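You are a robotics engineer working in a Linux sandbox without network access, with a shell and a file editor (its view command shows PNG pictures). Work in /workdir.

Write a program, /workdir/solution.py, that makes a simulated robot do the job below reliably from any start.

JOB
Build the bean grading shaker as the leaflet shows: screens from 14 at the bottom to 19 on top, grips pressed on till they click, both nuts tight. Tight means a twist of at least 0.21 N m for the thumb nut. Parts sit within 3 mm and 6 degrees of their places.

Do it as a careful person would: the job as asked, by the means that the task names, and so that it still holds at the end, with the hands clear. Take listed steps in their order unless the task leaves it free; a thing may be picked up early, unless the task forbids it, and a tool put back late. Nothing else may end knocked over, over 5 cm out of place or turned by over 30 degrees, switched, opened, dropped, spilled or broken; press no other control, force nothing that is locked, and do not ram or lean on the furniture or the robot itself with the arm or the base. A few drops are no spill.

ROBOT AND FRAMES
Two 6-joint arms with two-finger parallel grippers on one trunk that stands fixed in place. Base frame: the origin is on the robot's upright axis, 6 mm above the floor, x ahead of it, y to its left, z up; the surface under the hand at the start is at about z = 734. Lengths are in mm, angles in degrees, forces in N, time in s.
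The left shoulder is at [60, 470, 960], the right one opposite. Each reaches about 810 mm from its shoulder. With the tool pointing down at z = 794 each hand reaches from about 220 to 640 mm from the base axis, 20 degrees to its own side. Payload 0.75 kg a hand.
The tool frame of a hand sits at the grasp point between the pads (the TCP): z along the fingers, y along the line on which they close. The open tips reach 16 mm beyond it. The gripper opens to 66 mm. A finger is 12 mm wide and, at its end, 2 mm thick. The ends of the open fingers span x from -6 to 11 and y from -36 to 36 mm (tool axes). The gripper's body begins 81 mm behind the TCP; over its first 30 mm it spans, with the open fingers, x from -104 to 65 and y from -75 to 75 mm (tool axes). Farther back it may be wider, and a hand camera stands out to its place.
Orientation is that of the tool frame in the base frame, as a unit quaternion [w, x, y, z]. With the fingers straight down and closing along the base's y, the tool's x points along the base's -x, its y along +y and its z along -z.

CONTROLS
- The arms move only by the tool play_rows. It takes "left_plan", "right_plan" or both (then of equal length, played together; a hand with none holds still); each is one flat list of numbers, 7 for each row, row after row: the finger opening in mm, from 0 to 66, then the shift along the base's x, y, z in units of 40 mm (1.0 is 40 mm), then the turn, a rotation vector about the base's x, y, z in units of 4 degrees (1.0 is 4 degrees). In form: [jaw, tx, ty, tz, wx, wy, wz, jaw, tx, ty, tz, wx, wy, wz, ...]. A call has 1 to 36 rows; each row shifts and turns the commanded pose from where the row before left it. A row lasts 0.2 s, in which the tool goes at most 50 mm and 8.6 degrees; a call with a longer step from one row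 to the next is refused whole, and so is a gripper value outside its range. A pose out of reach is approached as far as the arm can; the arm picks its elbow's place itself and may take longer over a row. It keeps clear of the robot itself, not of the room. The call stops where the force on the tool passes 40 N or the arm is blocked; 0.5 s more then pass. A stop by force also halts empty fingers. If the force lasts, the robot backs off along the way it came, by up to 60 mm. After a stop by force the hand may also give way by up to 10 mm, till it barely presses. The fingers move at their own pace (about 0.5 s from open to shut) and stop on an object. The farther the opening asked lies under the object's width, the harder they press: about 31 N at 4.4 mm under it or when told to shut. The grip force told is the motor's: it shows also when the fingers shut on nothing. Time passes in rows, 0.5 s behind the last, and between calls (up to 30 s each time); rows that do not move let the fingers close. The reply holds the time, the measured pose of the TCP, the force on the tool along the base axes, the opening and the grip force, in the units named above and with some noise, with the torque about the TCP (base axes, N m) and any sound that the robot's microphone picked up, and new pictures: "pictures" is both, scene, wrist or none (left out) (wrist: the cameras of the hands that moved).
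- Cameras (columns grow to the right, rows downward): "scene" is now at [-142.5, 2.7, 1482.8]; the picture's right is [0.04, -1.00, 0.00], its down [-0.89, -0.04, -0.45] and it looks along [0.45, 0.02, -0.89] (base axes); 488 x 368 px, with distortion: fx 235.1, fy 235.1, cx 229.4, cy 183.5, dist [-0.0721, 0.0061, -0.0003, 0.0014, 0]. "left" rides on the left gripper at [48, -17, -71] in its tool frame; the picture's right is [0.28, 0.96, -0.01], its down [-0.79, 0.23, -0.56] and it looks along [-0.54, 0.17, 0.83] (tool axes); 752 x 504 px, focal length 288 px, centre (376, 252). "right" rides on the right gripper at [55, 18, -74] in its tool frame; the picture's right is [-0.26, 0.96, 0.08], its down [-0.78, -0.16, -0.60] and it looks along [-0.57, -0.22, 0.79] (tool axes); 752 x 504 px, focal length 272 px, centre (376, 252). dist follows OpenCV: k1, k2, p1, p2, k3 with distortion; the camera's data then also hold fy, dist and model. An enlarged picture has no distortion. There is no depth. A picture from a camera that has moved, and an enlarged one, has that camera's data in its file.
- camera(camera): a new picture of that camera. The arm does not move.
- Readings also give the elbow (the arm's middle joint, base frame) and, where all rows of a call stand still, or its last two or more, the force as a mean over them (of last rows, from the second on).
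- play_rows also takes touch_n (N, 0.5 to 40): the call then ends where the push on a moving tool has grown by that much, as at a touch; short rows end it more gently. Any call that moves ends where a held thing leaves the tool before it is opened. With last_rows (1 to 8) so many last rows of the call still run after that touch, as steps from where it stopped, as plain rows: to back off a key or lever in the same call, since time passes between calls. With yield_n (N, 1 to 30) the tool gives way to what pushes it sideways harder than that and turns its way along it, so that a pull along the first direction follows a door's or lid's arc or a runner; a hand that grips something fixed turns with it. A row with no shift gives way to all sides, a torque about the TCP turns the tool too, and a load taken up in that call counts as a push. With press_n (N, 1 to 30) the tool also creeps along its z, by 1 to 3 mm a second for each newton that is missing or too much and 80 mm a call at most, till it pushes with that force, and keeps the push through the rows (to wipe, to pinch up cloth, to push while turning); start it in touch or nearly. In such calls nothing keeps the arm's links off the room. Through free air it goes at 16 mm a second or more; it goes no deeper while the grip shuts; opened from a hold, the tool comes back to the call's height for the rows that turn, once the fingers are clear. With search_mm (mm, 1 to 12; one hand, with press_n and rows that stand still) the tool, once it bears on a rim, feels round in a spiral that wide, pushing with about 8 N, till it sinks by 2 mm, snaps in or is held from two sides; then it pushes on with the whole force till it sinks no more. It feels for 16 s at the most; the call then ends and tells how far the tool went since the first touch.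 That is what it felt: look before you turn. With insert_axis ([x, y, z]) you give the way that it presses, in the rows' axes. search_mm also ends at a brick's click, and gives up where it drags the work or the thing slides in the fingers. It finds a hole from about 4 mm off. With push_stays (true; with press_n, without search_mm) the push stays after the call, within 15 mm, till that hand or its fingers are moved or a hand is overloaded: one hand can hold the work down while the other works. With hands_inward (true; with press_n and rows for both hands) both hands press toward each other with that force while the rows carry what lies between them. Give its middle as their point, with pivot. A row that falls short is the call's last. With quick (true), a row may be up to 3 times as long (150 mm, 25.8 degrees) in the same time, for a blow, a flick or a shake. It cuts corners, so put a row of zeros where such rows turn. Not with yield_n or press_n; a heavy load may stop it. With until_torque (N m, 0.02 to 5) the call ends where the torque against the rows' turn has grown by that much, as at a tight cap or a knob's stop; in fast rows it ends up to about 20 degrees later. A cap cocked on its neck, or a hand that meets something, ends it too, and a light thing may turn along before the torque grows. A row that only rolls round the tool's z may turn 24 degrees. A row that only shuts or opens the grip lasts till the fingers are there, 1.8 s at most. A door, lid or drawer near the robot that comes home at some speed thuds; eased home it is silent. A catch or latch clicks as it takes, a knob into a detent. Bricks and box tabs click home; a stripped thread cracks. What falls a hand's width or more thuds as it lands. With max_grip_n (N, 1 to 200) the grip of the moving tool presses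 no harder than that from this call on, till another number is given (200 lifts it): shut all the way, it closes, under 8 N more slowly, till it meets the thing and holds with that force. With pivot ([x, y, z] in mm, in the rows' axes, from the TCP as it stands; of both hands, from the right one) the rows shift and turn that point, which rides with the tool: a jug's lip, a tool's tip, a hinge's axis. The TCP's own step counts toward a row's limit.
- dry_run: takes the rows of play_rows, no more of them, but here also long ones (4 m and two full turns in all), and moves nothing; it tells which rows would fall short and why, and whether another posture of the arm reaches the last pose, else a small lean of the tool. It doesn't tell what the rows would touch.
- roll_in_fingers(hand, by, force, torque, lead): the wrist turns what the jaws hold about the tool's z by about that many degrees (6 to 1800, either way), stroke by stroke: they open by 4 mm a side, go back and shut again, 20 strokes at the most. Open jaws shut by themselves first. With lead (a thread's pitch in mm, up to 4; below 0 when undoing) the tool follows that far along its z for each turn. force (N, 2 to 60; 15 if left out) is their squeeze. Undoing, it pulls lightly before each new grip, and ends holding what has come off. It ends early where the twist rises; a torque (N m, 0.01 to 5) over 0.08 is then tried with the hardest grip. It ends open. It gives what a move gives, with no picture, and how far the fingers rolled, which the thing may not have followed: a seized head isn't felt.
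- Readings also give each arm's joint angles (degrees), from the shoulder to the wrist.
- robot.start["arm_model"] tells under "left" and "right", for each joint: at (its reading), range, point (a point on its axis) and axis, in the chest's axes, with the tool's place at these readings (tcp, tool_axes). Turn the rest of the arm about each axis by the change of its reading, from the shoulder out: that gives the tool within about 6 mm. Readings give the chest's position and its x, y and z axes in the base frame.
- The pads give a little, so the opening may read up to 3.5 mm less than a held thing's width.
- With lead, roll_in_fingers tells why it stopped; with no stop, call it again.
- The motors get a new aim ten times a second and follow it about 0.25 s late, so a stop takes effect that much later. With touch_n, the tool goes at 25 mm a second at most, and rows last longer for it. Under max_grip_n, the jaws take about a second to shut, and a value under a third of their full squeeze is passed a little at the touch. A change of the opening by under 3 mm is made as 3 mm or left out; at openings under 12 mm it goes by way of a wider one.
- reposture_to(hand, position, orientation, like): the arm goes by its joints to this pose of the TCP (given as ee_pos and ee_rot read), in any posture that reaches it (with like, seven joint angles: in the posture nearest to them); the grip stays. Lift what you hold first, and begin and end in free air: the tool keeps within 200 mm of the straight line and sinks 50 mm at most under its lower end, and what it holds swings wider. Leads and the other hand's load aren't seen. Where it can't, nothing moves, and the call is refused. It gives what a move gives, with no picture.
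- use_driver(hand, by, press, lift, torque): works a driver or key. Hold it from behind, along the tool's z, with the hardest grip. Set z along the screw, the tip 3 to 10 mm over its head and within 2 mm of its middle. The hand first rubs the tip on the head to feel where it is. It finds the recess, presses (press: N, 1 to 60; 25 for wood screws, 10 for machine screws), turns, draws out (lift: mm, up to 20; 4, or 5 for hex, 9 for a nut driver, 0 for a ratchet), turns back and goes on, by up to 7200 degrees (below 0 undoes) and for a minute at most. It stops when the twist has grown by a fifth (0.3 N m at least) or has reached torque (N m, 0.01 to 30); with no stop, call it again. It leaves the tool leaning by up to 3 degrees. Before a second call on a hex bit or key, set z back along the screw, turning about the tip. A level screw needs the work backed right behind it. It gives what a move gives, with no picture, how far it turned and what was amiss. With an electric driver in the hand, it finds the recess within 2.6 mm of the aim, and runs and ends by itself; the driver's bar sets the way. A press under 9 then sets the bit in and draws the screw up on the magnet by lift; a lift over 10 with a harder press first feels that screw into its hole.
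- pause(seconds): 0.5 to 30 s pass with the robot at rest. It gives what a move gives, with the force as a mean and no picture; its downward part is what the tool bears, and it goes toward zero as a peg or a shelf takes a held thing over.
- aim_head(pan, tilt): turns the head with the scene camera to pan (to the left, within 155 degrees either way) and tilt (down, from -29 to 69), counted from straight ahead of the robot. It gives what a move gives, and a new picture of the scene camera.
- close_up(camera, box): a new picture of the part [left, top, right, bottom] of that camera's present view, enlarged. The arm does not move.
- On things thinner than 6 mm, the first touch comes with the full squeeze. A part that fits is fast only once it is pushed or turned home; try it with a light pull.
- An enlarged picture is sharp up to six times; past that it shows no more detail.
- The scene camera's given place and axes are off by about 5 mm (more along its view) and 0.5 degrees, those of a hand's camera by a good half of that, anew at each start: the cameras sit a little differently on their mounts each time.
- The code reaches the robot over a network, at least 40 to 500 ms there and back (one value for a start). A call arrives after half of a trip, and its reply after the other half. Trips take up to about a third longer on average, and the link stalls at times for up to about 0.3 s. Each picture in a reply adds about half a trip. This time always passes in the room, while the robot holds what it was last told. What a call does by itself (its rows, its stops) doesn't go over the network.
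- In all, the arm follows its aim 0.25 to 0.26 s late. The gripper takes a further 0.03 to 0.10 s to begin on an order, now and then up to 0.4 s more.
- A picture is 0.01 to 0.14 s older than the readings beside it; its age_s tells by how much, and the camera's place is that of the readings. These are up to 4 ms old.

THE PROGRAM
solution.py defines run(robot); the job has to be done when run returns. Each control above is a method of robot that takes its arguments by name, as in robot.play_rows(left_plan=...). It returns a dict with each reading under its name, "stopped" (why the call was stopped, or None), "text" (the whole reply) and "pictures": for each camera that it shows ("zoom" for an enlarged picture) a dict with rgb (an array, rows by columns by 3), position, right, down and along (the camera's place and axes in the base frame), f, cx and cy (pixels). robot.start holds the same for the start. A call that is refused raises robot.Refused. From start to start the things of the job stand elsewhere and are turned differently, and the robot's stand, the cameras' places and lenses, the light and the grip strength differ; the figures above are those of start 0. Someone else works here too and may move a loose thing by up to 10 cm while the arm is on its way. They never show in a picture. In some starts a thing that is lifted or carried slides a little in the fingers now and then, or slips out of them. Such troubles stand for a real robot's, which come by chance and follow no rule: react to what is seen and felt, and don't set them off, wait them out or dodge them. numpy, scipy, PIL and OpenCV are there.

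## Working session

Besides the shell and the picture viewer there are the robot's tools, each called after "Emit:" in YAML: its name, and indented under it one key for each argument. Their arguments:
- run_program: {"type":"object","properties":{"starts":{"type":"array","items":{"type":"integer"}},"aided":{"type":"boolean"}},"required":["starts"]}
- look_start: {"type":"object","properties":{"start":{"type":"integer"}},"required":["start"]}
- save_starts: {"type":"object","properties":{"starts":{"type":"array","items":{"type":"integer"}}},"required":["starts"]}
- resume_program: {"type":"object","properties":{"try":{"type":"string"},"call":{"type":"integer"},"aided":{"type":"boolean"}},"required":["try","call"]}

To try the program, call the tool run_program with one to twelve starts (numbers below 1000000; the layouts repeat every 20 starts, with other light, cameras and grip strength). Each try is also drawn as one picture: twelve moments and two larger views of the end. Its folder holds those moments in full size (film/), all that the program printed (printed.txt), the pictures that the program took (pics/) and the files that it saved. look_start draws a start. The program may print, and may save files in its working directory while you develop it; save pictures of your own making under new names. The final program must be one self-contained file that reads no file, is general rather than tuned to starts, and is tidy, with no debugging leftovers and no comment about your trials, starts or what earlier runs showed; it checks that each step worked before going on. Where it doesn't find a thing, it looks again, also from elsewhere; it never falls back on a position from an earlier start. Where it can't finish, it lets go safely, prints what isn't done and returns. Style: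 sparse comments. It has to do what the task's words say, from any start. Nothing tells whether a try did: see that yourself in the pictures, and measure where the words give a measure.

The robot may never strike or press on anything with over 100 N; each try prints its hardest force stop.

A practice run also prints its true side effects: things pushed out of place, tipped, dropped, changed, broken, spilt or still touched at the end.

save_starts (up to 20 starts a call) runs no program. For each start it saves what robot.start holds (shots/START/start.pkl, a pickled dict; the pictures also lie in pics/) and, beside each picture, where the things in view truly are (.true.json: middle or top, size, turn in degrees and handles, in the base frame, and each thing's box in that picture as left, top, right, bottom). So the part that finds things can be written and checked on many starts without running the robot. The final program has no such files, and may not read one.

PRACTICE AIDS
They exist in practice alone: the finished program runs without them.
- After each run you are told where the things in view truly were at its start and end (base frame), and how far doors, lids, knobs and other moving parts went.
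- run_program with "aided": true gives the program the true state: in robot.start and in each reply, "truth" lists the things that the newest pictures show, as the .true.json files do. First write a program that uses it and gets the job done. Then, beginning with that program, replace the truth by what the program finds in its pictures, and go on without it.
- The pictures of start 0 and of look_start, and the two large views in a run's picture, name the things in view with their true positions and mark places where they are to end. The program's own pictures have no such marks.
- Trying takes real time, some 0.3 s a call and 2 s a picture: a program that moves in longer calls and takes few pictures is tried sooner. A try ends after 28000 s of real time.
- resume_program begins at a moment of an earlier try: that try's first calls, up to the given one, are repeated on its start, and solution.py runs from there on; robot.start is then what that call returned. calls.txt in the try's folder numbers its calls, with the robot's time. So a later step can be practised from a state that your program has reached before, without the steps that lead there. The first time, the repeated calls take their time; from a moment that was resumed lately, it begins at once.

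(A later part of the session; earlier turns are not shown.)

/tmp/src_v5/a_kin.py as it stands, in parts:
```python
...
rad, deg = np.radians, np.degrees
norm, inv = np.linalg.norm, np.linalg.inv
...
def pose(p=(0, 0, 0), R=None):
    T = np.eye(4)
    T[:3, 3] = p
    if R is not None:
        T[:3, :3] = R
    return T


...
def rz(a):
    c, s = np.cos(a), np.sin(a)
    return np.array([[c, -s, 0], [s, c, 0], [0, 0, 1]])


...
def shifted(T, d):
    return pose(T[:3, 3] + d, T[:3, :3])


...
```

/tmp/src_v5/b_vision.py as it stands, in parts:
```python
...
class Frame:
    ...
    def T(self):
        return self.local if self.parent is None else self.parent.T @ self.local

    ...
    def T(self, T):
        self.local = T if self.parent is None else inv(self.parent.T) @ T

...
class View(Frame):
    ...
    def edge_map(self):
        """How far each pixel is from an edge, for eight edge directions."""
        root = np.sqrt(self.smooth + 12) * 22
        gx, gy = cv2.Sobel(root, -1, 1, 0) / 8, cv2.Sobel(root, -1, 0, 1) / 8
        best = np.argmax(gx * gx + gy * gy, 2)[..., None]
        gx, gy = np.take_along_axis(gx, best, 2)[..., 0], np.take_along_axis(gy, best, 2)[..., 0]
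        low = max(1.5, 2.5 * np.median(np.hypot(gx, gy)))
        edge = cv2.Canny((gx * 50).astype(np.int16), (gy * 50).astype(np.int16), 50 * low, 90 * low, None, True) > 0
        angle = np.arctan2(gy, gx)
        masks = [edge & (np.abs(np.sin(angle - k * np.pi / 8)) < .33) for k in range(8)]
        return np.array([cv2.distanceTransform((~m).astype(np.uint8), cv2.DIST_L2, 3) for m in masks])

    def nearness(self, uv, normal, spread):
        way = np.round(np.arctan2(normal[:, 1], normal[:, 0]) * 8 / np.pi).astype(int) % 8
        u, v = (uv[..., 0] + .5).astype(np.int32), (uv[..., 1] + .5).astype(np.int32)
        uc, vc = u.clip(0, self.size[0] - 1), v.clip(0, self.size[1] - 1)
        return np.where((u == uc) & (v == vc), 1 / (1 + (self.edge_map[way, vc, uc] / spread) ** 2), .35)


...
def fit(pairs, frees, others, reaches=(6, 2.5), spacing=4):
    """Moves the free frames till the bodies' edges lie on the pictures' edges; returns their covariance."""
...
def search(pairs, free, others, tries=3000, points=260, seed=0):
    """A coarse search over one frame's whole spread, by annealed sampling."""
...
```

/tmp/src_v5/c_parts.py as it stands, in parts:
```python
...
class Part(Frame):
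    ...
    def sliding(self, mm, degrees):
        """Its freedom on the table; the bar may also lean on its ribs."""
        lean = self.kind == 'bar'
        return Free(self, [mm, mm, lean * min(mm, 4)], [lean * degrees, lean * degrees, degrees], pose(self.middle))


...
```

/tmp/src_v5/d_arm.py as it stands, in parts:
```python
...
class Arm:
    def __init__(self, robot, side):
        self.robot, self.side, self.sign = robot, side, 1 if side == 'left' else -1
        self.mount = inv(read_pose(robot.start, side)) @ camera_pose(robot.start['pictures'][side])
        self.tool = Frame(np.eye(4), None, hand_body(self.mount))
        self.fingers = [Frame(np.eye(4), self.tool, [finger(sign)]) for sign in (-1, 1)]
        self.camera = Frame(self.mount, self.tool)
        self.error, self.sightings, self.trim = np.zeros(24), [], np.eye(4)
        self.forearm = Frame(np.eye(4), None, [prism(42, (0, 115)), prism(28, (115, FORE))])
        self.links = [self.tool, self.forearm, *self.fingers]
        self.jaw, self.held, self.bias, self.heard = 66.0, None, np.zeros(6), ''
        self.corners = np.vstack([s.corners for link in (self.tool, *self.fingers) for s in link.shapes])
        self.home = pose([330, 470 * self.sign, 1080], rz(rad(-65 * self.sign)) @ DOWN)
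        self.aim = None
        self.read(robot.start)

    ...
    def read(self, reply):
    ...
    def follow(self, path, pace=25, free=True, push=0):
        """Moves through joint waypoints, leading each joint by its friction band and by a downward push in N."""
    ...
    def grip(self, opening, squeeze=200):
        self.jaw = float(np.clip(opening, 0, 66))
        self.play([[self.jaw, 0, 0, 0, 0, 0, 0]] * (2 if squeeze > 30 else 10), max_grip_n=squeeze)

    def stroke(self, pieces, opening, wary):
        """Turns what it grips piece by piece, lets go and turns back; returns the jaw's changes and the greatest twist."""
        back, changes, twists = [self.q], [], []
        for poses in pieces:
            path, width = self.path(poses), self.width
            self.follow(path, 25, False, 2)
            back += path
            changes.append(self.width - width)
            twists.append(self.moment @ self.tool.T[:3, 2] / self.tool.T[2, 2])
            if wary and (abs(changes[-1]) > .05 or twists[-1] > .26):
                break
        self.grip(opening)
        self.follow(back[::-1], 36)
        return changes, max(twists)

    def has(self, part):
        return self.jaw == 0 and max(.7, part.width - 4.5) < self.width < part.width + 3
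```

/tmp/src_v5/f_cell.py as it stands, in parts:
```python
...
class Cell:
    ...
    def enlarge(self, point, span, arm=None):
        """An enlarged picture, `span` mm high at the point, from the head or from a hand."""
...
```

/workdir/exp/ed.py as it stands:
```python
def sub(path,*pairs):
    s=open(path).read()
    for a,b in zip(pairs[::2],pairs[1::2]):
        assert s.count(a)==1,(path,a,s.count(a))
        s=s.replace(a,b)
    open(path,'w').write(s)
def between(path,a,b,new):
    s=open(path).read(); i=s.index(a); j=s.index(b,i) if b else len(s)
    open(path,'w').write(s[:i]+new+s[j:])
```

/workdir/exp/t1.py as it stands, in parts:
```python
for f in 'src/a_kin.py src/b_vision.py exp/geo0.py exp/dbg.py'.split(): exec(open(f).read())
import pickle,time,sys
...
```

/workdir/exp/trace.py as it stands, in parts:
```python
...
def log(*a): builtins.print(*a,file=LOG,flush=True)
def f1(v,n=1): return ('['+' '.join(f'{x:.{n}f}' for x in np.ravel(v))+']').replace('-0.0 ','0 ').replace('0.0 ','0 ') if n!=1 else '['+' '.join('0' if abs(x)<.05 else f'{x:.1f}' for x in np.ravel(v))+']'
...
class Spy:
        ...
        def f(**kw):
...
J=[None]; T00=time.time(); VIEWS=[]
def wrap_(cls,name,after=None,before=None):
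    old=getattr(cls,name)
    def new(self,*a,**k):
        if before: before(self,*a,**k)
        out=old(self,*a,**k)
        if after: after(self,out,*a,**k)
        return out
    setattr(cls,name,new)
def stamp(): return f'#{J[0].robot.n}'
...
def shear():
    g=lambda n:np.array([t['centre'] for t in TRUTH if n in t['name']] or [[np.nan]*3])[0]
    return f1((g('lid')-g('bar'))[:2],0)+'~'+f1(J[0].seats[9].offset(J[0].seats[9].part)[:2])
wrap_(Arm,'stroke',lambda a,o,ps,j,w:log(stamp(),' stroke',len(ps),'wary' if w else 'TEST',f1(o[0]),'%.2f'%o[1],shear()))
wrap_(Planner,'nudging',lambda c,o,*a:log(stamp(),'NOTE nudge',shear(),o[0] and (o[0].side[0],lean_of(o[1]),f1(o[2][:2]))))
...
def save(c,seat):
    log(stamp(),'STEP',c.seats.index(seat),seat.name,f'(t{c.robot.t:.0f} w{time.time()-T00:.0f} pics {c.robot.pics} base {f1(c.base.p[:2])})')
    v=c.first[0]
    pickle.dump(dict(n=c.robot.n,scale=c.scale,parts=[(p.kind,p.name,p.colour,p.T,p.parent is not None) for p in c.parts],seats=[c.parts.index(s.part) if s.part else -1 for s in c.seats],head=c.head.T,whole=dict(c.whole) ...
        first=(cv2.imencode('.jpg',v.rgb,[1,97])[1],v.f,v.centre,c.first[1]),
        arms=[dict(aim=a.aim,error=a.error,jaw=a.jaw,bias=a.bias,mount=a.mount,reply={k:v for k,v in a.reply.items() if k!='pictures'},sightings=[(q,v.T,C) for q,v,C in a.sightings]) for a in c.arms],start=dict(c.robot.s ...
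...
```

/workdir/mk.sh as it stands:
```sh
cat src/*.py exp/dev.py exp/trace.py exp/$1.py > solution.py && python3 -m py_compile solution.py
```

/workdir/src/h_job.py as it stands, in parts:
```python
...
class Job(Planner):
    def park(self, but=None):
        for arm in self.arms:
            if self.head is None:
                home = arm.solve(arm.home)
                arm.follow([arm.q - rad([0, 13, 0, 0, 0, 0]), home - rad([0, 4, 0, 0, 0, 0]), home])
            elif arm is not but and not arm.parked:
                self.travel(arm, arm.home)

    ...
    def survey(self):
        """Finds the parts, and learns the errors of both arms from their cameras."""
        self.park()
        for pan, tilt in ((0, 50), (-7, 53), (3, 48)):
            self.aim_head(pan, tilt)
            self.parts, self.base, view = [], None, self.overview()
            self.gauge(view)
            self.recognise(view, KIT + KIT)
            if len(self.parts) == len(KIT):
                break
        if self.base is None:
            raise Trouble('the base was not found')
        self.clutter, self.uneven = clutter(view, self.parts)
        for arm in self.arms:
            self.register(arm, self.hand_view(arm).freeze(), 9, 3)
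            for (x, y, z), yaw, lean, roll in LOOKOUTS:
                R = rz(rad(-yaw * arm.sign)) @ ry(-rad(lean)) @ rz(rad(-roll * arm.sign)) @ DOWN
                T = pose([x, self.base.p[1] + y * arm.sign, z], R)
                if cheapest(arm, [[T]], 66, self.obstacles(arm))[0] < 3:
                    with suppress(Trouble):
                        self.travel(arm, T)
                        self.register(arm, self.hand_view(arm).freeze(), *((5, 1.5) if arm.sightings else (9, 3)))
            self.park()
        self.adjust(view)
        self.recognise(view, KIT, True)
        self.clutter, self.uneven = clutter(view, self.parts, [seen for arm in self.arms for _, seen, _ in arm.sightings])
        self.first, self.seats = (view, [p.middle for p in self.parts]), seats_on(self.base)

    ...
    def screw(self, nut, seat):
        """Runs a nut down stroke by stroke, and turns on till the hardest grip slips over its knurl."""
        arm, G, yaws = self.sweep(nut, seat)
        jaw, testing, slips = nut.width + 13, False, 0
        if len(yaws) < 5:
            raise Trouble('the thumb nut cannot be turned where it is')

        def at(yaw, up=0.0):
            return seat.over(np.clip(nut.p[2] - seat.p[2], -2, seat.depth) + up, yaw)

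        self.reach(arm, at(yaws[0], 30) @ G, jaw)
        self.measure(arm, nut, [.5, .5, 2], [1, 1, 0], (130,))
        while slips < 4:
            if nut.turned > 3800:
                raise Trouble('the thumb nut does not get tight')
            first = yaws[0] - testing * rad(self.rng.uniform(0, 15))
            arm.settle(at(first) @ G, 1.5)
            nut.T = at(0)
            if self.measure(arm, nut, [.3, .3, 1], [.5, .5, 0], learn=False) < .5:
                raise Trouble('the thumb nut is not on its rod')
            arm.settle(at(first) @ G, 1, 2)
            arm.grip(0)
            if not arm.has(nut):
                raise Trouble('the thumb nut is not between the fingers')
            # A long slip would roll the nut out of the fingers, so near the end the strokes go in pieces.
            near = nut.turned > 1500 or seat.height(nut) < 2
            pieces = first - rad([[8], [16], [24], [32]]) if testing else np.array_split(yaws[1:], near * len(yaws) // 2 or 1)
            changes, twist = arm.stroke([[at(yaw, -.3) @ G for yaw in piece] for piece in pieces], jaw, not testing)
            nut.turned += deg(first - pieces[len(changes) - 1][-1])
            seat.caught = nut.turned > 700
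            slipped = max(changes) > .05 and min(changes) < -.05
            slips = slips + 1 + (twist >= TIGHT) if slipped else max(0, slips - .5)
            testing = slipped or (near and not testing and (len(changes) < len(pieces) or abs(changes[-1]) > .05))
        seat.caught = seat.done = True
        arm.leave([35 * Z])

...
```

```bash
cd /workdir && python3 - <<'E'
import re
for d in (33,49,54):
    L=open(f'runs/028_start{d}/log.txt').read().split('\n'); on=False; out=''; last=None; sh=None
    for l in L:
        if 'SWEEP' in l: on=True; out+=f'\n{d} '+l+' :'; last=None
        if 'REVIEW' in l or 'NOTE' in l and ('nudge' in l or 'straight' in l): on=False
        if not on: continue
        m=re.search(r'see .* \[(\S+) (\S+) (\S+)\] yaw (\S+) tilt (\S+)',l)
        if m:
            p=[float(m[i]) for i in (1,2,3,4)]
            if last: out+=f' {(last[3]-p[3])%360:.0f}'+(f'({p[0]-last[0]:.0f},{p[1]-last[1]:.0f})' if p[:2]!=last[:2] else '')
            last=p
        m=re.search(r'stroke .* (\[.*?\])~',l)
        if m and m[1]!=sh: sh=m[1]; out+=sh
    print(out)
E
grep -A14 "SWEEP r 40 10" runs/028_start33/log.txt | cut -c1-150
```

```text
33 #659 SWEEP r 40 10 : 0[0 0] 90 89(-1,0) 90(-2,1) 89(-2,0)[0 -1] 90(-4,0)[1 0] 89(-5,0) 89 90(-2,0)[0 0] 89 90 89(-2,0)[1 0] 90(-1,0)[0 0] 89 90 90(-1,0)[1 0] 90(-1,0)[1 -1] 89 91(-2,0)[1 0] 89(-3,0) 90[2 1] 89[2 0] 90 90(-2,0) 90(-1,0)[1 0] 7 0
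33 #904 SWEEP r 16 16 : 0[0 0] 150 150 150 150[0 -1] 150 150 151 150 150(0,-1)[0 0] 151 151 152 63 32[1 0] 150[0 0] 116 1

49 #733 SWEEP l 48 10 : 0[0 1] 90(1,2) 91[0 2] 92 91 91 90(0,1) 91 90 90(0,1) 90 90 90 90(1,1)[-1 3] 90 90 90[-1 2] 91[-1 3] 89 90(0,2) 89(0,1)[-2 5] 89(1,0) 89(0,1)[-1 4] 90 89 92(0,1)[-2 6] 12 2
49 #1060 SWEEP r 40 12 : 0[-2 1] 110 111 109[-1 1] 111 110 109 111[-1 2] 112 109 111[-1 1] 111[-1 2] 109[-2 1] 110 112 59(1,0) 32 109 109 113 110 18 34 112[-3 1] 36 1

54 #678 SWEEP l 0 16 : 0[-1 1] 149 149 150(-1,0) 146 148(1,1) 150 150 149 150 150 150 150 18 4
54 #852 SWEEP l 40 11 : 0[0 1] 100(-1,0) 100[-1 2] 102 99(0,-1) 100[0 2] 101[0 1] 99(-1,0) 99[0 2] 102 99 99 101 20 31[-1 1] 20 31[0 1] 99 103 96 99 101(-1,0) 13 1
#659 SWEEP r 40 10
#663 see 1.00 tool [-0.2 0.8 -0.1][0.1 -0.4 0.5] part [-0.3 -0.2 0.1][-0.3 0 0] base [0.5 0] SEAT [-0.4 0.3 7.3] [-0.6 0.1] [439 -5 1033] yaw -126.0 t
#668 see 0.99 tool [0.2 0.4 -0.3][-0.2 0.3 0] part [-0.3 0 -0.1][0.1 0 0] base [-0.2 -0.2] SEAT [-0.3 0 7.2] [0 -0.1] [439 -5 1033] yaw -126.0 tilt 0
#670  settle 2 [0.2 -0.5 1.2][0 0.1 0] q [39 35 49 36 76 -59] b 1.6
#671  shut 25.8 31.1
#672  push 2 miss [-2.4 0.9 1.4][0.2 0.2 1.3] F [-11 -18 0] t6 0.02 w 25.8
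#674  stroke 1 wary [0] 0.02 [0 0]~[-0.5 1.0]
#676 see 0.98 tool [0.1 0 0.3][0 0.2 -0.1] part [-0.2 0 -0.1][0.2 0 0] base [0 0] SEAT [-0.2 0 7.1] [0 -0.2] [439 -5 1033] yaw 144.0 tilt 0
#677  shut 25.8 30.8
#678  push 2 miss [-3.0 1.0 -1.8][0 0.6 0.9] F [-14 -20 -0] t6 -0.16 w 25.8
#680  stroke 1 wary [0] -0.16 [0 0]~[-0.5 0.6]
#681 see 0.98 tool [2.0 -0.6 0.8][-0.2 -0.1 -0.2] part [-0.1 -0.1 0][0 0 0] base [-0.2 0.1] SEAT [-0.1 -0.1 7.1] [0 0] [438 -5 1032] yaw 55.0 tilt 0
#682  settle 1 [0.5 -0.4 1.0][-0.1 0 0] q [39 34 50 36 75 -60] b 1.7
#683  shut 25.8 31.2
#684  push 2 miss [-2.3 0.6 1.3][0.1 -0.1 1.4] F [-11 -18 -0] t6 0.03 w 25.8
```

```bash
cd /workdir && python3 - <<'E'
import re,numpy as np
np.set_printoptions(precision=1,suppress=True)
for d in (33,46,49,54):
    L=open(f'runs/028_start{d}/log.txt').read().split('\n'); on=False; cur=[]
    def flush():
        print(d,name,'long',np.mean(longs,0),'sd',np.std(longs,0)[:3],'see',np.mean(sees[2:],0))
        n=max(map(len,ps)); P=np.array([p for p in ps if len(p)==n]); print('    pieces',*P.mean(0)[:,:3])
    for l in L:
        if 'SWEEP' in l: on=True; name=l; longs=[]; ps=[]; sees=[]
        if on and ('REVIEW' in l or 'NOTE' in l and ('nudge' in l or 'straight' in l)): on=False; flush()
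        if not on: continue
        m=re.search(r'push 2 miss \[(.*?)\]\[(.*?)\]',l)
        if m: cur.append([float(x) for x in (m[1]+' '+m[2]).split()])
        m=re.search(r'see \S+ tool \[(.*?)\]',l)
        if m: sees.append([float(x) for x in m[1].split()])
        m=re.search(r'stroke (\d+) (\w+)',l)
        if m:
            if m[1]=='1': longs.append(cur[0])
            elif m[2]=='wary': ps.append(cur)
            cur=[]
E
```

```text
33 #659 SWEEP r 40 10 long [-2.4  0.8  0.1  0.   0.1  1.4] sd [1.1 0.3 0.9] see [ 0.9 -0.1  0. ]
    pieces [-0.5 -0.2  0.5] [-1.6 -0.2  0.8] [-1.6  0.6  0.8] [-1.7  0.8  0.5] [-1.8  0.7  0.3]
33 #904 SWEEP r 16 16 long [-1.1  1.  -0.2  0.4 -0.1  0.8] sd [0.4 0.2 0.7] see [ 0.   0.  -0.1]
    pieces [-0.5 -0.3  0.6] [-0.8 -0.4  0.6] [-1.1 -0.2  0.4] [-1.2  0.1  0.3] [-1.6  0.3  0.3] [-1.4  0.9  0.2] [-1.5  1.1  0.1] [-1.4  1.2 -0.1]
46 #614 SWEEP l 24 12 long [-0.2 -0.  -0.  -0.1  0.2  0.1] sd [0.2 0.3 1.4] see [-0. -0. -0.]
    pieces [ 0.1  0.6 -0.1] [-0.   0.8 -0.2] [-0.1  0.8 -0.7] [-0.2  0.8 -0.7] [-0.1  0.7 -0.8] [-0.1  0.7 -0.7]
46 #846 SWEEP r 32 13 long [ 0.1 -0.  -0.3 -0.1 -0.1  0.1] sd [0.3 0.2 1.2] see [-0.  0.  0.]
    pieces [ 0.3 -0.4  0.5] [ 0.1 -0.5  0.4] [-0.2 -0.6  0.2] [-0.3 -0.3  0. ] [-0.4  0.   0. ] [-0.3  0.3  0.1]
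49 #733 SWEEP l 48 10 long [ 0.3  0.1 -0.5 -0.1 -0.  -0.2] sd [0.3 0.7 1.2] see [-0.2 -0.3  0. ]
    pieces [-0.1 -0.  -0.8] [-0.3  0.2 -1. ] [-0.4  0.2 -1. ] [-0.2  0.4 -1.2] [-0.2  0.1 -1.2]
49 #1060 SWEEP r 40 12 long [-0.9  0.8  0.5 -0.1 -0.1 -0.2] sd [0.4 0.2 0.8] see [-0.  0.  0.]
    pieces [-0.6 -0.1  0.9] [-0.5  0.1  0.7] [-0.7  0.1  0.9] [-0.5  0.5  0.9] [-0.7  0.4  0.8] [-0.6  0.5  0.8]
54 #678 SWEEP l 0 16 long [-0.4 -0.3 -0.6 -0.1 -0.   0.2] sd [0.6 0.2 1.5] see [ 0. -0.  0.]
    pieces [ 0.3 -0.3  0.3] [-0.1 -0.4  0.4] [-0.1 -0.6  0.1] [-0.2 -0.4  0.1] [-0.2 -0.5 -0. ] [-0.5 -0.2  0. ] [-0.4 -0.1  0. ] [-0.3 -0.1 -0.1]
54 #852 SWEEP l 40 11 long [ 0.7  0.6  0.  -0.1  0.1  0.1] sd [0.3 0.3 1.4] see [ 0.1  0.  -0. ]
    pieces [ 0.   0.1 -0.1] [ 0.3  0.2 -0. ] [ 0.3  0.2 -0.2] [ 0.4  0.4 -0.4] [ 0.5  0.4 -0.6]
```

```bash
cd /workdir && grep -A62 "SWEEP l 48 10" runs/028_start49/log.txt | grep -v shut | sed -E 's/ part .* SEAT (\[[^]]*\]).*\] (\[[^]]*\]) yaw.*tilt/ \1 \2/; s/ t6.*//; s/ q \[.*\]//' | cut -c1-110; sed -n 745,752p runs/028_start49/calls.txt
```

```text
#733 SWEEP l 48 10
#736 see 1.00 tool [0.5 0.7 -0.6][-0.2 0.1 -0.1] [0.6 0.4 7.4] [464 3 1020] 0
#738 see 0.99 tool [0.1 -0.2 -0.6][0 0.1 -0.1] [0 0.1 7.4] [464 3 1020] 0
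#739  settle 1 [0.9 -0.1 -0.9][0 -0.1 -0.1] b 0.5
#741  push 2 miss [1.0 1.9 -1.1][0 -0.1 0.4] F [-9 7 -0]
#743  stroke 1 wary [0] -0.06 [0 1]~[1.1 1.2]
#744 see 0.99 tool [-0.5 -1.3 0.4][0 0 -1.0] [0 0.1 7.2] [465 5 1020] 0
#746  settle 2 [0 1.1 2.0][0.1 -0.2 -0.2] b 0.4
#748  push 2 miss [0.6 1.5 1.6][-0.6 0.2 0] F [-13 10 1]
#750  stroke 1 wary [0] -0.09 [0 1]~[1.2 1.2]
#751 see 0.98 tool [-0.3 -0.5 0.3][0.1 0 0] [0 0 7.0] [465 5 1020] 0
#752  settle 1 [-0.5 -0.4 0.2][-0.1 -0.2 -0.3] b 0.4
#754  push 2 miss [0.4 0.2 -0.1][0.1 0.1 -0.2] F [-14 12 -0]
#756  stroke 1 wary [0] -0.22 [0 2]~[1.1 1.5]
#757 see 0.98 tool [-0.2 0.1 -0.2][0 0 0] [0 0 6.7] [465 5 1019] 0
#759  push 2 miss [0 0.6 -0.3][-0.1 0.1 0.2] F [-13 8 1]
#761  stroke 1 wary [-0.3] -0.16 [0 2]~[1.0 1.6]
#762 see 0.99 tool [0.2 -0.3 0.2][-0.1 0 0] [0 0 6.4] [465 5 1019] 0
#763  settle 1 [0.4 0.1 0.4][0 -0.1 0.1] b 0.4
#765  push 2 miss [0.3 -0.3 -0.2][-0.3 0 -0.1] F [-13 9 0]
#767  stroke 1 wary [0] -0.15 [0 2]~[1.0 1.5]
#768 see 0.99 tool [-0.1 -0.2 0][0.1 0.1 -0.1] [0 -0.3 6.1] [465 5 1019] 0
#770  push 2 miss [0.1 -0.5 -0.9][0 0 0] F [-11 6 0]
#772  stroke 1 wary [0] -0.19 [0 2]~[1.0 1.8]
#773 see 0.99 tool [-0.1 -0.4 -0.2][0 0 -0.1] [0 -0.4 5.7] [465 6 1018] 0
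#774  settle 1 [0.1 0.2 -1.6][0.1 0.1 -0.1] b 0.5
#776  push 2 miss [0.6 0.4 -2.4][0 0.1 -0.4] F [-14 10 0]
#778  stroke 1 wary [0] -0.27 [0 2]~[1.0 2.2]
#779 see 0.99 tool [-0.5 -0.5 0.1][0.1 0 -0.2] [0 -0.3 5.4] [465 6 1018] 0
#780  settle 1 [-0.5 -0.1 -0.1][0.1 -0.1 -0.1] b 0.5
#782  push 2 miss [0 -0.1 -0.4][-0.4 0.2 -0.3] F [-15 10 0]
#784  stroke 1 wary [0] -0.04 [0 2]~[1.0 2.4]
#785 see 0.97 tool [0 0 -0.1][-0.2 -0.1 -0.1] [0 -0.3 5.0] [465 6 1018] 0
#786  settle 1 [0.1 0.3 -0.7][0.3 0 0] b 0.4
#788  push 2 miss [0.6 0.5 -1.0][-0.3 -0.1 -0.2] F [-13 11 1]
#790  stroke 1 wary [0] -0.23 [0 2]~[0.9 2.4]
#791 see 0.98 tool [-0.6 -0.6 -0.2][0 0 -0.2] [0 -0.4 4.7] [465 7 1017] 0
#793  push 2 miss [0.2 -0.3 0.2][-0.1 -0.1 -0.2] F [-14 10 0]
#795  stroke 1 wary [0] -0.12 [0 2]~[0.9 2.8]
#796 see 0.98 tool [0 -0.1 0.1][0 0 -0.1] [0 -0.3 4.3] [465 7 1017] 0
#798  push 2 miss [0.1 -0.3 0.8][-0.4 -0.1 -0.1] F [-12 9 -1]
#800  stroke 1 wary [0] -0.12 [0 2]~[0.8 2.7]
#801 see 0.98 tool [0.1 -0.1 -0.1][0 0 0] [0 -0.3 4.0] [465 7 1017] 0
#802  settle 1 [0.3 -0.1 0.3][-0.1 0 0] b 0.5
#804  push 2 miss [0.3 -0.3 0.2][-0.2 -0.1 -0.3] F [-11 8 0]
#806  stroke 1 wary [0] -0.09 [0 2]~[0.8 2.7]
#807 see 0.98 tool [-0.2 -0.1 0.1][-0.1 0 0] [0 -0.2 3.6] [465 7 1017] 0
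#808  settle 1 [0.3 0.1 -1.5][-0.1 -0.1 0.2] b 0.5
#810  push 2 miss [0.2 -0.2 -1.5][0.1 -0.1 -0.6] F [-13 10 -0]
#812  stroke 1 wary [0] -0.21 [0 2]~[0.8 2.9]
745 1258.6 s play_rows
746 1259.7 s play_rows
747 1261.1 s play_rows
748 1266.2 s play_rows
749 1267.6 s play_rows
750 1272.9 s play_rows
751 1273.3 s camera
752 1275.0 s play_rows
```

```bash
cd /workdir && cat > solution.py <<'E'
def run(robot):
    def go(j,n,g,dz=0.0):
        t=go.t; r=robot.play_rows(left_plan=[j,0,0,dz,0,0,0]*n,max_grip_n=g); go.t=r['time']
        print(j,n,g,dz,'->',r['left_gripper_width'],r['left_finger_force'],round(r['time']-t,2),end=' | ')
    go.t=0
    for g in (200,100,45,25):
        go(40,2,200); go(0,1,g,.02); go(0,1,g,-.02); go(0,1,g,.02); go(0,1,g,-.02); go(40,1,g,.01); go(40,1,g); go(0,1,g); print()
E
(while true; do echo $(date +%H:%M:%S) $(free -m | awk '/Mem/{print $3}') $(ps -eo rss,comm --sort=-rss | awk 'NR>1&&NR<9{printf "%d:%s ",$1/1024,$2}'); sleep 15; done > /tmp/mem.txt 2>&1 &) ; echo
```

```text
(no output)
```

Emit:
run_program:
  starts: [49]
  aided: true

```text
start 49: the program ran to its end; ended at 31 s after 32 calls; force stops 0; side effects: none; picture: runs/029_start49/film.png
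truly, at the start (base frame, mm): catch pan middle [322.0, 143.0, 756.0], turned -81.0 degrees; blue grading screen middle [457.0, 129.0, 756.0], turned -79.0 degrees; red grading screen middle [524.0, -374.0, 756.0], turned -86.0 degrees; yellow grading screen middle [692.0, 177.0, 756.0], turned -107.0 degrees; green grading screen middle [623.0, -85.0, 756.0], turned -174.0 degrees; black grading screen middle [424.0, 279.0, 756.0], turned -93.0 degrees; white grading screen middle [677.0, -239.0, 756.0], turned -69.0 degrees; shaker lid middle [400.0, -295.0, 754.0], turned -90.0 degrees; clamp bar middle [355.0, -103.0, 752.0], turned -73.0 degrees; rubber buffer middle [498.0, 305.0, 746.0], turned -167.0 degrees; rubber buffer middle [582.0, -275.0, 746.0], turned 113.0 degrees; thumb nut middle [571.0, 275.0, 746.0], turned -48.0 degrees; shaker grip middle [285.0, 247.0, 753.0], turned 92.0 degrees; thumb nut middle [684.0, -327.0, 746.0], turned 32.0 degrees; shaker grip middle [518.0, -276.0, 753.0], turned -84.0 degrees; stirring paddle middle [265.0, 331.0, 763.0], turned -127.0 degrees
truly, at the end (base frame, mm): catch pan middle [322.0, 143.0, 756.0], turned -81.0 degrees; blue grading screen middle [457.0, 129.0, 756.0], turned -79.0 degrees; red grading screen middle [524.0, -374.0, 756.0], turned -86.0 degrees; yellow grading screen middle [692.0, 177.0, 756.0], turned -107.0 degrees; green grading screen middle [623.0, -85.0, 756.0], turned -174.0 degrees; black grading screen middle [424.0, 279.0, 756.0], turned -93.0 degrees; white grading screen middle [677.0, -239.0, 756.0], turned -69.0 degrees; shaker lid middle [400.0, -295.0, 754.0], turned -90.0 degrees; clamp bar middle [355.0, -103.0, 752.0], turned -73.0 degrees; rubber buffer middle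 [498.0, 305.0, 746.0], turned -167.0 degrees; rubber buffer middle [582.0, -275.0, 746.0], turned 113.0 degrees; thumb nut middle [571.0, 275.0, 746.0], turned -48.0 degrees; shaker grip middle [285.0, 247.0, 753.0], turned 92.0 degrees; thumb nut middle [684.0, -327.0, 746.0], turned 32.0 degrees; shaker grip middle [518.0, -276.0, 753.0], turned -84.0 degrees; stirring paddle middle [265.0, 331.0, 763.0], turned -127.0 degrees
40 2 200 0.0 -> 39.9 0.0 1.4 | 0 1 200 0.02 -> 0.0 25.9 1.0 | 0 1 200 -0.02 -> 0.0 26.0 0.7 | 0 1 200 0.02 -> 0.0 26.2 0.8 | 0 1 200 -0.02 -> 0.0 25.9 0.8 | 40 1 200 0.01 -> 39.9 0.1 1.0 | 40 1 200 0.0 -> 39.9 0.1 0.8 | 0 1 200 0.0 -> 0.0 26.3 1.0 | 
40 2 200 0.0 -> 39.9 0.1 1.4 | 0 1 100 0.02 -> 0.0 25.6 1.0 | 0 1 100 -0.02 -> 0.0 26.2 0.8 | 0 1 100 0.02 -> 0.0 26.0 0.8 | 0 1 100 -0.02 -> 0.0 26.0 0.8 | 40 1 100 0.01 -> 39.9 0.1 1.0 | 40 1 100 0.0 -> 39.9 0.1 0.8 | 0 1 100 0.0 -> 0.0 25.8 1.0 | 
40 2 200 0.0 -> 39.9 0.1 1.2 | 0 1 45 0.02 -> 0.0 25.8 0.9 | 0 1 45 -0.02 -> 0.0 25.7 0.8 | 0 1 45 0.02 -> 0.0 25.5 0.9 | 0 1 45 -0.02 -> 0.0 25.7 0.8 | 40 1 45 0.01 -> 39.9 0.0 1.0 | 40 1 45 0.0 -> 39.9 0.0 0.7 | 0 1 45 0.0 -> 0.0 26.0 1.0 | 
40 2 200 0.0 -> 39.9 0.1 1.2 | 0 1 25 0.02 -> 0.0 14.6 1.8 | 0 1 25 -0.02 -> 0.0 15.6 0.8 | 0 1 25 0.02 -> 0.0 15.1 0.8 | 0 1 25 -0.02 -> 0.0 15.5 0.8 | 40 1 25 0.01 -> 39.9 0.0 0.9 | 40 1 25 0.0 -> 39.9 0.1 0.8 | 0 1 25 0.0 -> 0.0 15.3 1.8 |
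```

```bash
cd /workdir && python3 - <<'E'
exec(open('exp/ed.py').read())
between('src/d_arm.py',"    def stroke(self","    def has(self",'''    def stroke(self, axis, pieces, opening, wary):
        """Turns what it grips piece by piece, lets go and turns back; returns the jaw's changes and the greatest twist."""
        hold, back, changes, twists = inv(axis) @ self.tool.T, [self.q], [], []
        for angles in pieces:
            poses, width = [axis @ pose(R=rz(-rad(a))) @ hold for a in angles], self.width
            path = self.path([shifted(T, -self.stray * min(1, a / 45)) for T, a in zip(poses, angles)])
            self.follow(path, 25, False, 4)
            back += path
            changes.append(self.width - width)
            twists.append(self.moment @ self.tool.T[:3, 2] / self.tool.T[2, 2])
            if len(pieces) == 1:
                self.stray = (self.stray + (self.tool.p - poses[-1][:3, 3]) * [.6, .6, 0]).clip(-5, 5)
            if wary and (abs(changes[-1]) > .05 or twists[-1] > .26):
                break
        self.grip(opening)
        self.follow(back[::-1], 36)
        return changes, max(twists)

''')
sub('src/d_arm.py',"        self.aim = None\n        self.read(robot.start)","        self.aim, self.stray = None, np.zeros(3)\n        self.read(robot.start)")
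sub('src/h_job.py',"""            arm.grip(0)
            if not arm.has(nut):""","""            for squeeze in (7, 200):  # A soft first touch keeps the stack from being jolted.
                arm.grip(0, squeeze)
            if not arm.has(nut):""")
sub('src/h_job.py',"""            pieces = first - rad([[8], [16], [24], [32]]) if testing else np.array_split(yaws[1:], near * len(yaws) // 2 or 1)
            changes, twist = arm.stroke([[at(yaw, -.3) @ G for yaw in piece] for piece in pieces], jaw, not testing)
            nut.turned += deg(first - pieces[len(changes) - 1][-1])
""","""            pieces = [[8], [16], [24], [32]] if testing else np.array_split(angles, len(yaws) // 2 if near else 1)
            changes, twist = arm.stroke(seat.T, pieces, jaw, not testing)
            nut.turned += pieces[len(changes) - 1][-1]
""")
sub('src/h_job.py',"""        jaw, testing, slips = nut.width + 13, False, 0
""","""        angles, arm.stray = deg(yaws[0] - np.array(yaws[1:])), np.zeros(3)
        jaw, testing, slips = nut.width + 13, False, 0
""")
# memory
sub('src/b_vision.py',"""        return np.array([cv2.distanceTransform((~m).astype(np.uint8), cv2.DIST_L2, 3) for m in masks])""",
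"""        return np.array([cv2.distanceTransform((~m).astype(np.uint8), cv2.DIST_L2, 3) for m in masks], np.float16)""")
sub('src/b_vision.py',"(self.edge_map[way, vc, uc] / spread)","(self.edge_map[way, vc, uc].astype(np.float32) / spread)")
sub('src/h_job.py',"""        self.first, self.seats = (view,""","""        for arm in self.arms:
            arm.sightings = [(q, Frame(seen.T), covariance) for q, seen, covariance in arm.sightings]
        self.first, self.seats = (view,""")
s=open('exp/trace.py').read()
s=s.replace("lambda a,o,ps,j,w:log(stamp(),' stroke',len(ps),'wary' if w else 'TEST',f1(o[0]),'%.2f'%o[1],shear()))","lambda a,o,ax,ps,j,w:log(stamp(),' stroke',len(ps),'wary' if w else 'TEST',f1(o[0]),'%.2f'%o[1],shear(),'stray',f1(a.stray[:2])))")
s=s.replace("pics {c.robot.pics} base","mem {__import__(\"resource\").getrusage(0).ru_maxrss>>10} base")
s+='''
def sway():
    c=J[0]; view,first=c.enlarge(c.seats[10].p,170),c.base.T
    fit([(view,s.part) for s in c.seats[10:13]],[c.base.sliding(3,0)],c.parts); p=c.base.p; c.base.T=first; VIEWS.pop()
    return p[:2]
SW=[]
def g0(a,w,sq=200):
    names=[f.name for f in traceback.extract_stack()]
    if 'screw' not in names or not SWAY: return
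    if sq==7: SW[:]=[sway()]
    else: SW.append(sway())
    if w: log(stamp(),' sway',f1(SW[1]-SW[0]),f1(SW[2]-SW[0]))
wrap_(Arm,'grip',None,g0); SWAY=True
'''
open('exp/trace.py','w').write(s)
E
grep -n "def stroke" -A3 src/d_arm.py | head -5; grep -c "def has" src/d_arm.py; sh mk.sh full; tail -2 /tmp/mem.txt
```

```text
213:    def stroke(self, axis, pieces, opening, wary):
214-        """Turns what it grips piece by piece, lets go and turns back; returns the jaw's changes and the greatest twist."""
215-        hold, back, changes, twists = inv(axis) @ self.tool.T, [self.q], [], []
216-        for angles in pieces:
1
00:40:42 372 13:process_api 13:python3.13 3:ps 3:bash 3:bash 2:bash 1:bash
00:40:57 365 13:process_api 13:python3.13 3:ps 3:bash 3:awk 3:bash 2:bash
```

Emit:
run_program:
  starts: [33,49,36,37,38,39]
  aided: true

```text
start 33: the program ran to its end; ended at 205 s after 137 calls; force stops 0; side effects: none; picture: runs/030_start33/film.png
truly, at the start (base frame, mm): catch pan middle [316.0, 133.0, 763.0], turned -94.0 degrees; blue grading screen middle [503.0, 130.0, 763.0], turned -88.0 degrees; red grading screen middle [530.0, -398.0, 763.0], turned -176.0 degrees; yellow grading screen middle [640.0, 134.0, 763.0], turned 106.0 degrees; green grading screen middle [614.0, -130.0, 763.0], turned -58.0 degrees; black grading screen middle [403.0, 277.0, 763.0], turned -105.0 degrees; white grading screen middle [574.0, -253.0, 763.0], turned -67.0 degrees; shaker lid middle [379.0, -314.0, 761.0], turned -80.0 degrees; clamp bar middle [309.0, -98.0, 757.0], turned 97.0 degrees; rubber buffer middle [554.0, 343.0, 754.0], turned -18.0 degrees; rubber buffer middle [687.0, -315.0, 754.0], turned 119.0 degrees; thumb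 nut middle [638.0, 236.0, 754.0], turned -90.0 degrees; shaker grip middle [259.0, 237.0, 761.0], turned 175.0 degrees; thumb nut middle [609.0, -361.0, 754.0], turned -165.0 degrees; shaker grip middle [473.0, -255.0, 761.0], turned 176.0 degrees; shaker base middle [446.0, -71.0, 888.0], turned -84.0 degrees
truly, at the end (base frame, mm): catch pan middle [316.0, 133.0, 763.0], turned -94.0 degrees; blue grading screen middle [503.0, 130.0, 763.0], turned -88.0 degrees; red grading screen middle [530.0, -398.0, 763.0], turned -176.0 degrees; yellow grading screen middle [640.0, 134.0, 763.0], turned 106.0 degrees; green grading screen middle [614.0, -130.0, 763.0], turned -58.0 degrees; black grading screen middle [403.0, 277.0, 763.0], turned -105.0 degrees; white grading screen middle [574.0, -253.0, 763.0], turned -67.0 degrees; shaker lid middle [379.0, -314.0, 761.0], turned -80.0 degrees; clamp bar middle [309.0, -98.0, 757.0], turned 97.0 degrees; rubber buffer middle [554.0, 343.0, 754.0], turned -18.0 degrees; rubber buffer middle [687.0, -315.0, 754.0], turned 119.0 degrees; thumb nut middle [638.0, 236.0, 754.0], turned -90.0 degrees; shaker grip middle [435.0, 30.0, 788.0], turned 96.0 degrees; thumb nut middle [609.0, -361.0, 754.0], turned -165.0 degrees; shaker grip middle [526.0, -323.0, 761.0], turned 121.0 degrees; stirring paddle middle [396.0, 449.0, 771.0], turned -40.0 degrees
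Stopped: the grip could not be mounted: the grip cannot be reached. Not mounted: grip, catch pan, screen 14, screen 15, screen 16, screen 17, screen 18, screen 19, lid, clamp bar, buffer, buffer, thumb nut, thumb nut.

start 49: the program ran to its end; ended at 2123 s after 1423 calls; force stops 0; side effects: none; picture: runs/030_start49/film.png
truly, at the start (base frame, mm): catch pan middle [322.0, 143.0, 756.0], turned -81.0 degrees; blue grading screen middle [457.0, 129.0, 756.0], turned -79.0 degrees; red grading screen middle [524.0, -374.0, 756.0], turned -86.0 degrees; yellow grading screen middle [692.0, 177.0, 756.0], turned -107.0 degrees; green grading screen middle [623.0, -85.0, 756.0], turned -174.0 degrees; black grading screen middle [424.0, 279.0, 756.0], turned -93.0 degrees; white grading screen middle [677.0, -239.0, 756.0], turned -69.0 degrees; shaker lid middle [400.0, -295.0, 754.0], turned -90.0 degrees; clamp bar middle [355.0, -103.0, 752.0], turned -73.0 degrees; rubber buffer middle [498.0, 305.0, 746.0], turned -167.0 degrees; rubber buffer middle [582.0, -275.0, 746.0], turned 113.0 degrees; thumb nut middle [571.0, 275.0, 746.0], turned -48.0 degrees; shaker grip middle [285.0, 247.0, 753.0], turned 92.0 degrees; thumb nut middle [684.0, -327.0, 746.0], turned 32.0 degrees; shaker grip middle [518.0, -276.0, 753.0], turned -84.0 degrees; stirring paddle middle [265.0, 331.0, 763.0], turned -127.0 degrees
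truly, at the end (base frame, mm): catch pan middle [490.0, -47.0, 774.0], turned -134.0 degrees; blue grading screen middle [490.0, -47.0, 801.0], turned -90.0 degrees; red grading screen middle [489.0, -47.0, 828.0], turned 178.0 degrees; yellow grading screen middle [489.0, -46.0, 855.0], turned -64.0 degrees; green grading screen middle [490.0, -47.0, 881.0], turned 130.0 degrees; black grading screen middle [490.0, -47.0, 908.0], turned -150.0 degrees; white grading screen middle [490.0, -47.0, 935.0], turned -65.0 degrees; shaker lid middle [489.0, -46.0, 960.0], turned 161.0 degrees; clamp bar middle [489.0, -47.0, 983.0], turned -70.0 degrees; rubber buffer middle [466.0, 14.0, 997.0], turned 80.0 degrees; rubber buffer middle [512.0, -108.0, 997.0], turned 93.0 degrees; thumb nut middle [466.0, 14.0, 1013.0], turned 94.0 degrees; shaker grip middle [454.0, 46.0, 780.0], turned 99.0 degrees; thumb nut middle [512.0, -108.0, 1013.0], turned -128.0 degrees; shaker grip middle [524.0, -141.0, 780.0], turned -86.0 degrees; stirring paddle middle [351.0, 433.0, 763.0], turned -85.0 degrees
The shaker is built.

start 36: the program ran to its end; ended at 2174 s after 1299 calls; force stops 0; side effects: none; picture: runs/030_start36/film.png
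truly, at the start (base frame, mm): catch pan middle [300.0, -166.0, 754.0], turned -90.0 degrees; blue grading screen middle [555.0, 227.0, 754.0], turned -95.0 degrees; red grading screen middle [407.0, -276.0, 754.0], turned -110.0 degrees; yellow grading screen middle [694.0, 161.0, 754.0], turned 73.0 degrees; green grading screen middle [604.0, -35.0, 754.0], turned -123.0 degrees; black grading screen middle [496.0, 369.0, 754.0], turned -165.0 degrees; white grading screen middle [524.0, -211.0, 754.0], turned -101.0 degrees; shaker lid middle [414.0, 259.0, 752.0], turned 44.0 degrees; clamp bar middle [295.0, -15.0, 751.0], turned -99.0 degrees; rubber buffer middle [610.0, 288.0, 744.0], turned 93.0 degrees; rubber buffer middle [402.0, -202.0, 744.0], turned 23.0 degrees; thumb nut middle [638.0, 379.0, 744.0], turned -34.0 degrees; shaker grip middle [351.0, 374.0, 752.0], turned 119.0 degrees; thumb nut middle [508.0, -345.0, 744.0], turned -150.0 degrees; shaker grip middle [287.0, -352.0, 752.0], turned -143.0 degrees; shaker base middle [421.0, 37.0, 879.0], turned -77.0 degrees
truly, at the end (base frame, mm): catch pan middle [447.0, 54.0, 773.0], turned 87.0 degrees; blue grading screen middle [447.0, 54.0, 800.0], turned -62.0 degrees; red grading screen middle [447.0, 53.0, 828.0], turned -65.0 degrees; yellow grading screen middle [447.0, 54.0, 855.0], turned 102.0 degrees; green grading screen middle [447.0, 53.0, 883.0], turned -148.0 degrees; black grading screen middle [447.0, 53.0, 910.0], turned 150.0 degrees; white grading screen middle [447.0, 53.0, 937.0], turned -165.0 degrees; shaker lid middle [447.0, 53.0, 963.0], turned -148.0 degrees; clamp bar middle [447.0, 53.0, 986.0], turned 110.0 degrees; rubber buffer middle [424.0, 117.0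, 1001.0], turned 31.0 degrees; rubber buffer middle [469.0, -9.0, 1001.0], turned -38.0 degrees; thumb nut middle [424.0, 116.0, 1017.0], turned 62.0 degrees; shaker grip middle [412.0, 150.0, 779.0], turned 71.0 degrees; thumb nut middle [469.0, -9.0, 1017.0], turned -51.0 degrees; shaker grip middle [481.0, -42.0, 779.0], turned -80.0 degrees; stirring paddle middle [361.0, 496.0, 764.0], turned -127.0 degrees
The shaker is built.

start 37: the program ran to its end; ended at 1859 s after 1252 calls; force stops 0; side effects: none; picture: runs/030_start37/film.png
truly, at the start (base frame, mm): catch pan middle [337.0, 97.0, 747.0], turned -97.0 degrees; blue grading screen middle [510.0, 114.0, 747.0], turned -97.0 degrees; red grading screen middle [458.0, -404.0, 747.0], turned -93.0 degrees; yellow grading screen middle [556.0, -11.0, 747.0], turned -80.0 degrees; green grading screen middle [597.0, -156.0, 747.0], turned -67.0 degrees; black grading screen middle [401.0, 271.0, 747.0], turned -147.0 degrees; white grading screen middle [518.0, -280.0, 747.0], turned -82.0 degrees; shaker lid middle [344.0, -333.0, 746.0], turned -76.0 degrees; clamp bar middle [321.0, -173.0, 745.0], turned 85.0 degrees; rubber buffer middle [626.0, 126.0, 738.0], turned 142.0 degrees; rubber buffer middle [614.0, -326.0, 738.0], turned 165.0 degrees; thumb nut middle [558.0, 241.0, 738.0], turned 135.0 degrees; shaker grip middle [268.0, 282.0, 745.0], turned 173.0 degrees; thumb nut middle [578.0, -462.0, 738.0], turned 94.0 degrees; shaker grip middle [329.0, -440.0, 745.0], turned -141.0 degrees; stirring paddle middle [311.0, 355.0, 758.0], turned -84.0 degrees
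truly, at the end (base frame, mm): catch pan middle [415.0, -97.0, 765.0], turned -133.0 degrees; blue grading screen middle [416.0, -97.0, 792.0], turned -110.0 degrees; red grading screen middle [415.0, -98.0, 819.0], turned 7.0 degrees; yellow grading screen middle [415.0, -98.0, 845.0], turned -35.0 degrees; green grading screen middle [414.0, -99.0, 872.0], turned -113.0 degrees; black grading screen middle [414.0, -99.0, 898.0], turned 147.0 degrees; white grading screen middle [414.0, -99.0, 925.0], turned -141.0 degrees; shaker lid middle [414.0, -99.0, 949.0], turned -164.0 degrees; clamp bar middle [415.0, -97.0, 972.0], turned 102.0 degrees; rubber buffer middle [402.0, -35.0, 986.0], turned 108.0 degrees; rubber buffer middle [428.0, -161.0, 986.0], turned -155.0 degrees; thumb nut middle [401.0, -35.0, 1001.0], turned -37.0 degrees; shaker grip middle [395.0, -1.0, 771.0], turned 118.0 degrees; thumb nut middle [428.0, -161.0, 1001.0], turned -1.0 degrees; shaker grip middle [434.0, -194.0, 771.0], turned -78.0 degrees; stirring paddle middle [366.0, 428.0, 758.0], turned -87.0 degrees
The shaker is built.

start 38: the program ran to its end; ended at 2536 s after 1527 calls; force stops 0; side effects: none; picture: runs/030_start38/film.png
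truly, at the start (base frame, mm): catch pan middle [422.0, -220.0, 754.0], turned -81.0 degrees; blue grading screen middle [620.0, 187.0, 754.0], turned 10.0 degrees; red grading screen middle [403.0, -353.0, 754.0], turned -123.0 degrees; yellow grading screen middle [609.0, 53.0, 754.0], turned -95.0 degrees; green grading screen middle [601.0, -80.0, 754.0], turned -85.0 degrees; black grading screen middle [551.0, 300.0, 754.0], turned 160.0 degrees; white grading screen middle [591.0, -242.0, 754.0], turned -76.0 degrees; shaker lid middle [425.0, 183.0, 752.0], turned -87.0 degrees; clamp bar middle [359.0, 12.0, 750.0], turned -78.0 degrees; rubber buffer middle [461.0, 318.0, 744.0], turned -120.0 degrees; rubber buffer middle [591.0, -394.0, 744.0], turned 109.0 degrees; thumb nut middle [637.0, 385.0, 744.0], turned -65.0 degrees; shaker grip middle [392.0, 302.0, 751.0], turned -105.0 degrees; thumb nut middle [703.0, -386.0, 744.0], turned 61.0 degrees; shaker grip middle [308.0, -354.0, 751.0], turned 107.0 degrees; shaker base middle [476.0, -13.0, 876.0], turned -93.0 degrees
truly, at the end (base frame, mm): catch pan middle [522.0, -62.0, 772.0], turned -63.0 degrees; blue grading screen middle [523.0, -62.0, 799.0], turned -67.0 degrees; red grading screen middle [522.0, -63.0, 826.0], turned 55.0 degrees; yellow grading screen middle [522.0, -63.0, 853.0], turned -78.0 degrees; green grading screen middle [522.0, -64.0, 880.0], turned 177.0 degrees; black grading screen middle [522.0, -63.0, 906.0], turned 57.0 degrees; white grading screen middle [522.0, -62.0, 933.0], turned -148.0 degrees; shaker lid middle [521.0, -63.0, 958.0], turned -163.0 degrees; clamp bar middle [522.0, -62.0, 981.0], turned -128.0 degrees; rubber buffer middle [563.0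, -11.0, 996.0], turned 91.0 degrees; rubber buffer middle [481.0, -114.0, 996.0], turned 53.0 degrees; thumb nut middle [562.0, -11.0, 1011.0], turned -140.0 degrees; shaker grip middle [584.0, 16.0, 778.0], turned 50.0 degrees; thumb nut middle [482.0, -114.0, 1011.0], turned 146.0 degrees; shaker grip middle [460.0, -141.0, 778.0], turned -107.0 degrees; sweeper brush middle [368.0, 528.0, 759.0], turned -102.0 degrees
The shaker is built.

start 39: the program ran to its end; ended at 1806 s after 1142 calls; force stops 0; side effects: none; picture: runs/030_start39/film.png
truly, at the start (base frame, mm): catch pan middle [312.0, -286.0, 755.0], turned 91.0 degrees; blue grading screen middle [513.0, 146.0, 755.0], turned -97.0 degrees; red grading screen middle [511.0, -365.0, 755.0], turned -87.0 degrees; yellow grading screen middle [618.0, 41.0, 755.0], turned -100.0 degrees; green grading screen middle [596.0, -144.0, 755.0], turned -106.0 degrees; black grading screen middle [584.0, 276.0, 755.0], turned -101.0 degrees; white grading screen middle [551.0, -261.0, 755.0], turned -104.0 degrees; shaker lid middle [408.0, 238.0, 753.0], turned 2.0 degrees; clamp bar middle [370.0, 13.0, 753.0], turned 83.0 degrees; rubber buffer middle [565.0, -77.0, 746.0], turned -154.0 degrees; rubber buffer middle [370.0, -417.0, 746.0], turned -61.0 degrees; thumb nut middle [617.0, 146.0, 746.0], turned 46.0 degrees; shaker grip middle [464.0, 358.0, 753.0], turned -111.0 degrees; thumb nut middle [641.0, -286.0, 746.0], turned 116.0 degrees; shaker grip middle [422.0, -355.0, 753.0], turned 15.0 degrees; wooden ribs middle [352.0, -2.0, 743.0], turned -96.0 degrees
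truly, at the end (base frame, mm): catch pan middle [472.0, -46.0, 773.0], turned -136.0 degrees; blue grading screen middle [471.0, -47.0, 799.0], turned -45.0 degrees; red grading screen middle [472.0, -47.0, 825.0], turned -75.0 degrees; yellow grading screen middle [472.0, -46.0, 851.0], turned -74.0 degrees; green grading screen middle [472.0, -46.0, 877.0], turned -173.0 degrees; black grading screen middle [472.0, -47.0, 903.0], turned -172.0 degrees; white grading screen middle [472.0, -46.0, 929.0], turned -157.0 degrees; shaker lid middle [472.0, -46.0, 953.0], turned -59.0 degrees; clamp bar middle [473.0, -45.0, 976.0], turned 85.0 degrees; rubber buffer middle [479.0, 17.0, 990.0], turned 174.0 degrees; rubber buffer middle [467.0, -109.0, 990.0], turned -135.0 degrees; thumb nut middle [478.0, 17.0, 1005.0], turned -13.0 degrees; shaker grip middle [481.0, 50.0, 779.0], turned 111.0 degrees; thumb nut middle [467.0, -109.0, 1005.0], turned 175.0 degrees; shaker grip middle [464.0, -142.0, 779.0], turned -59.0 degrees; sweeper brush middle [388.0, 499.0, 758.0], turned -99.0 degrees
The shaker is built.
```

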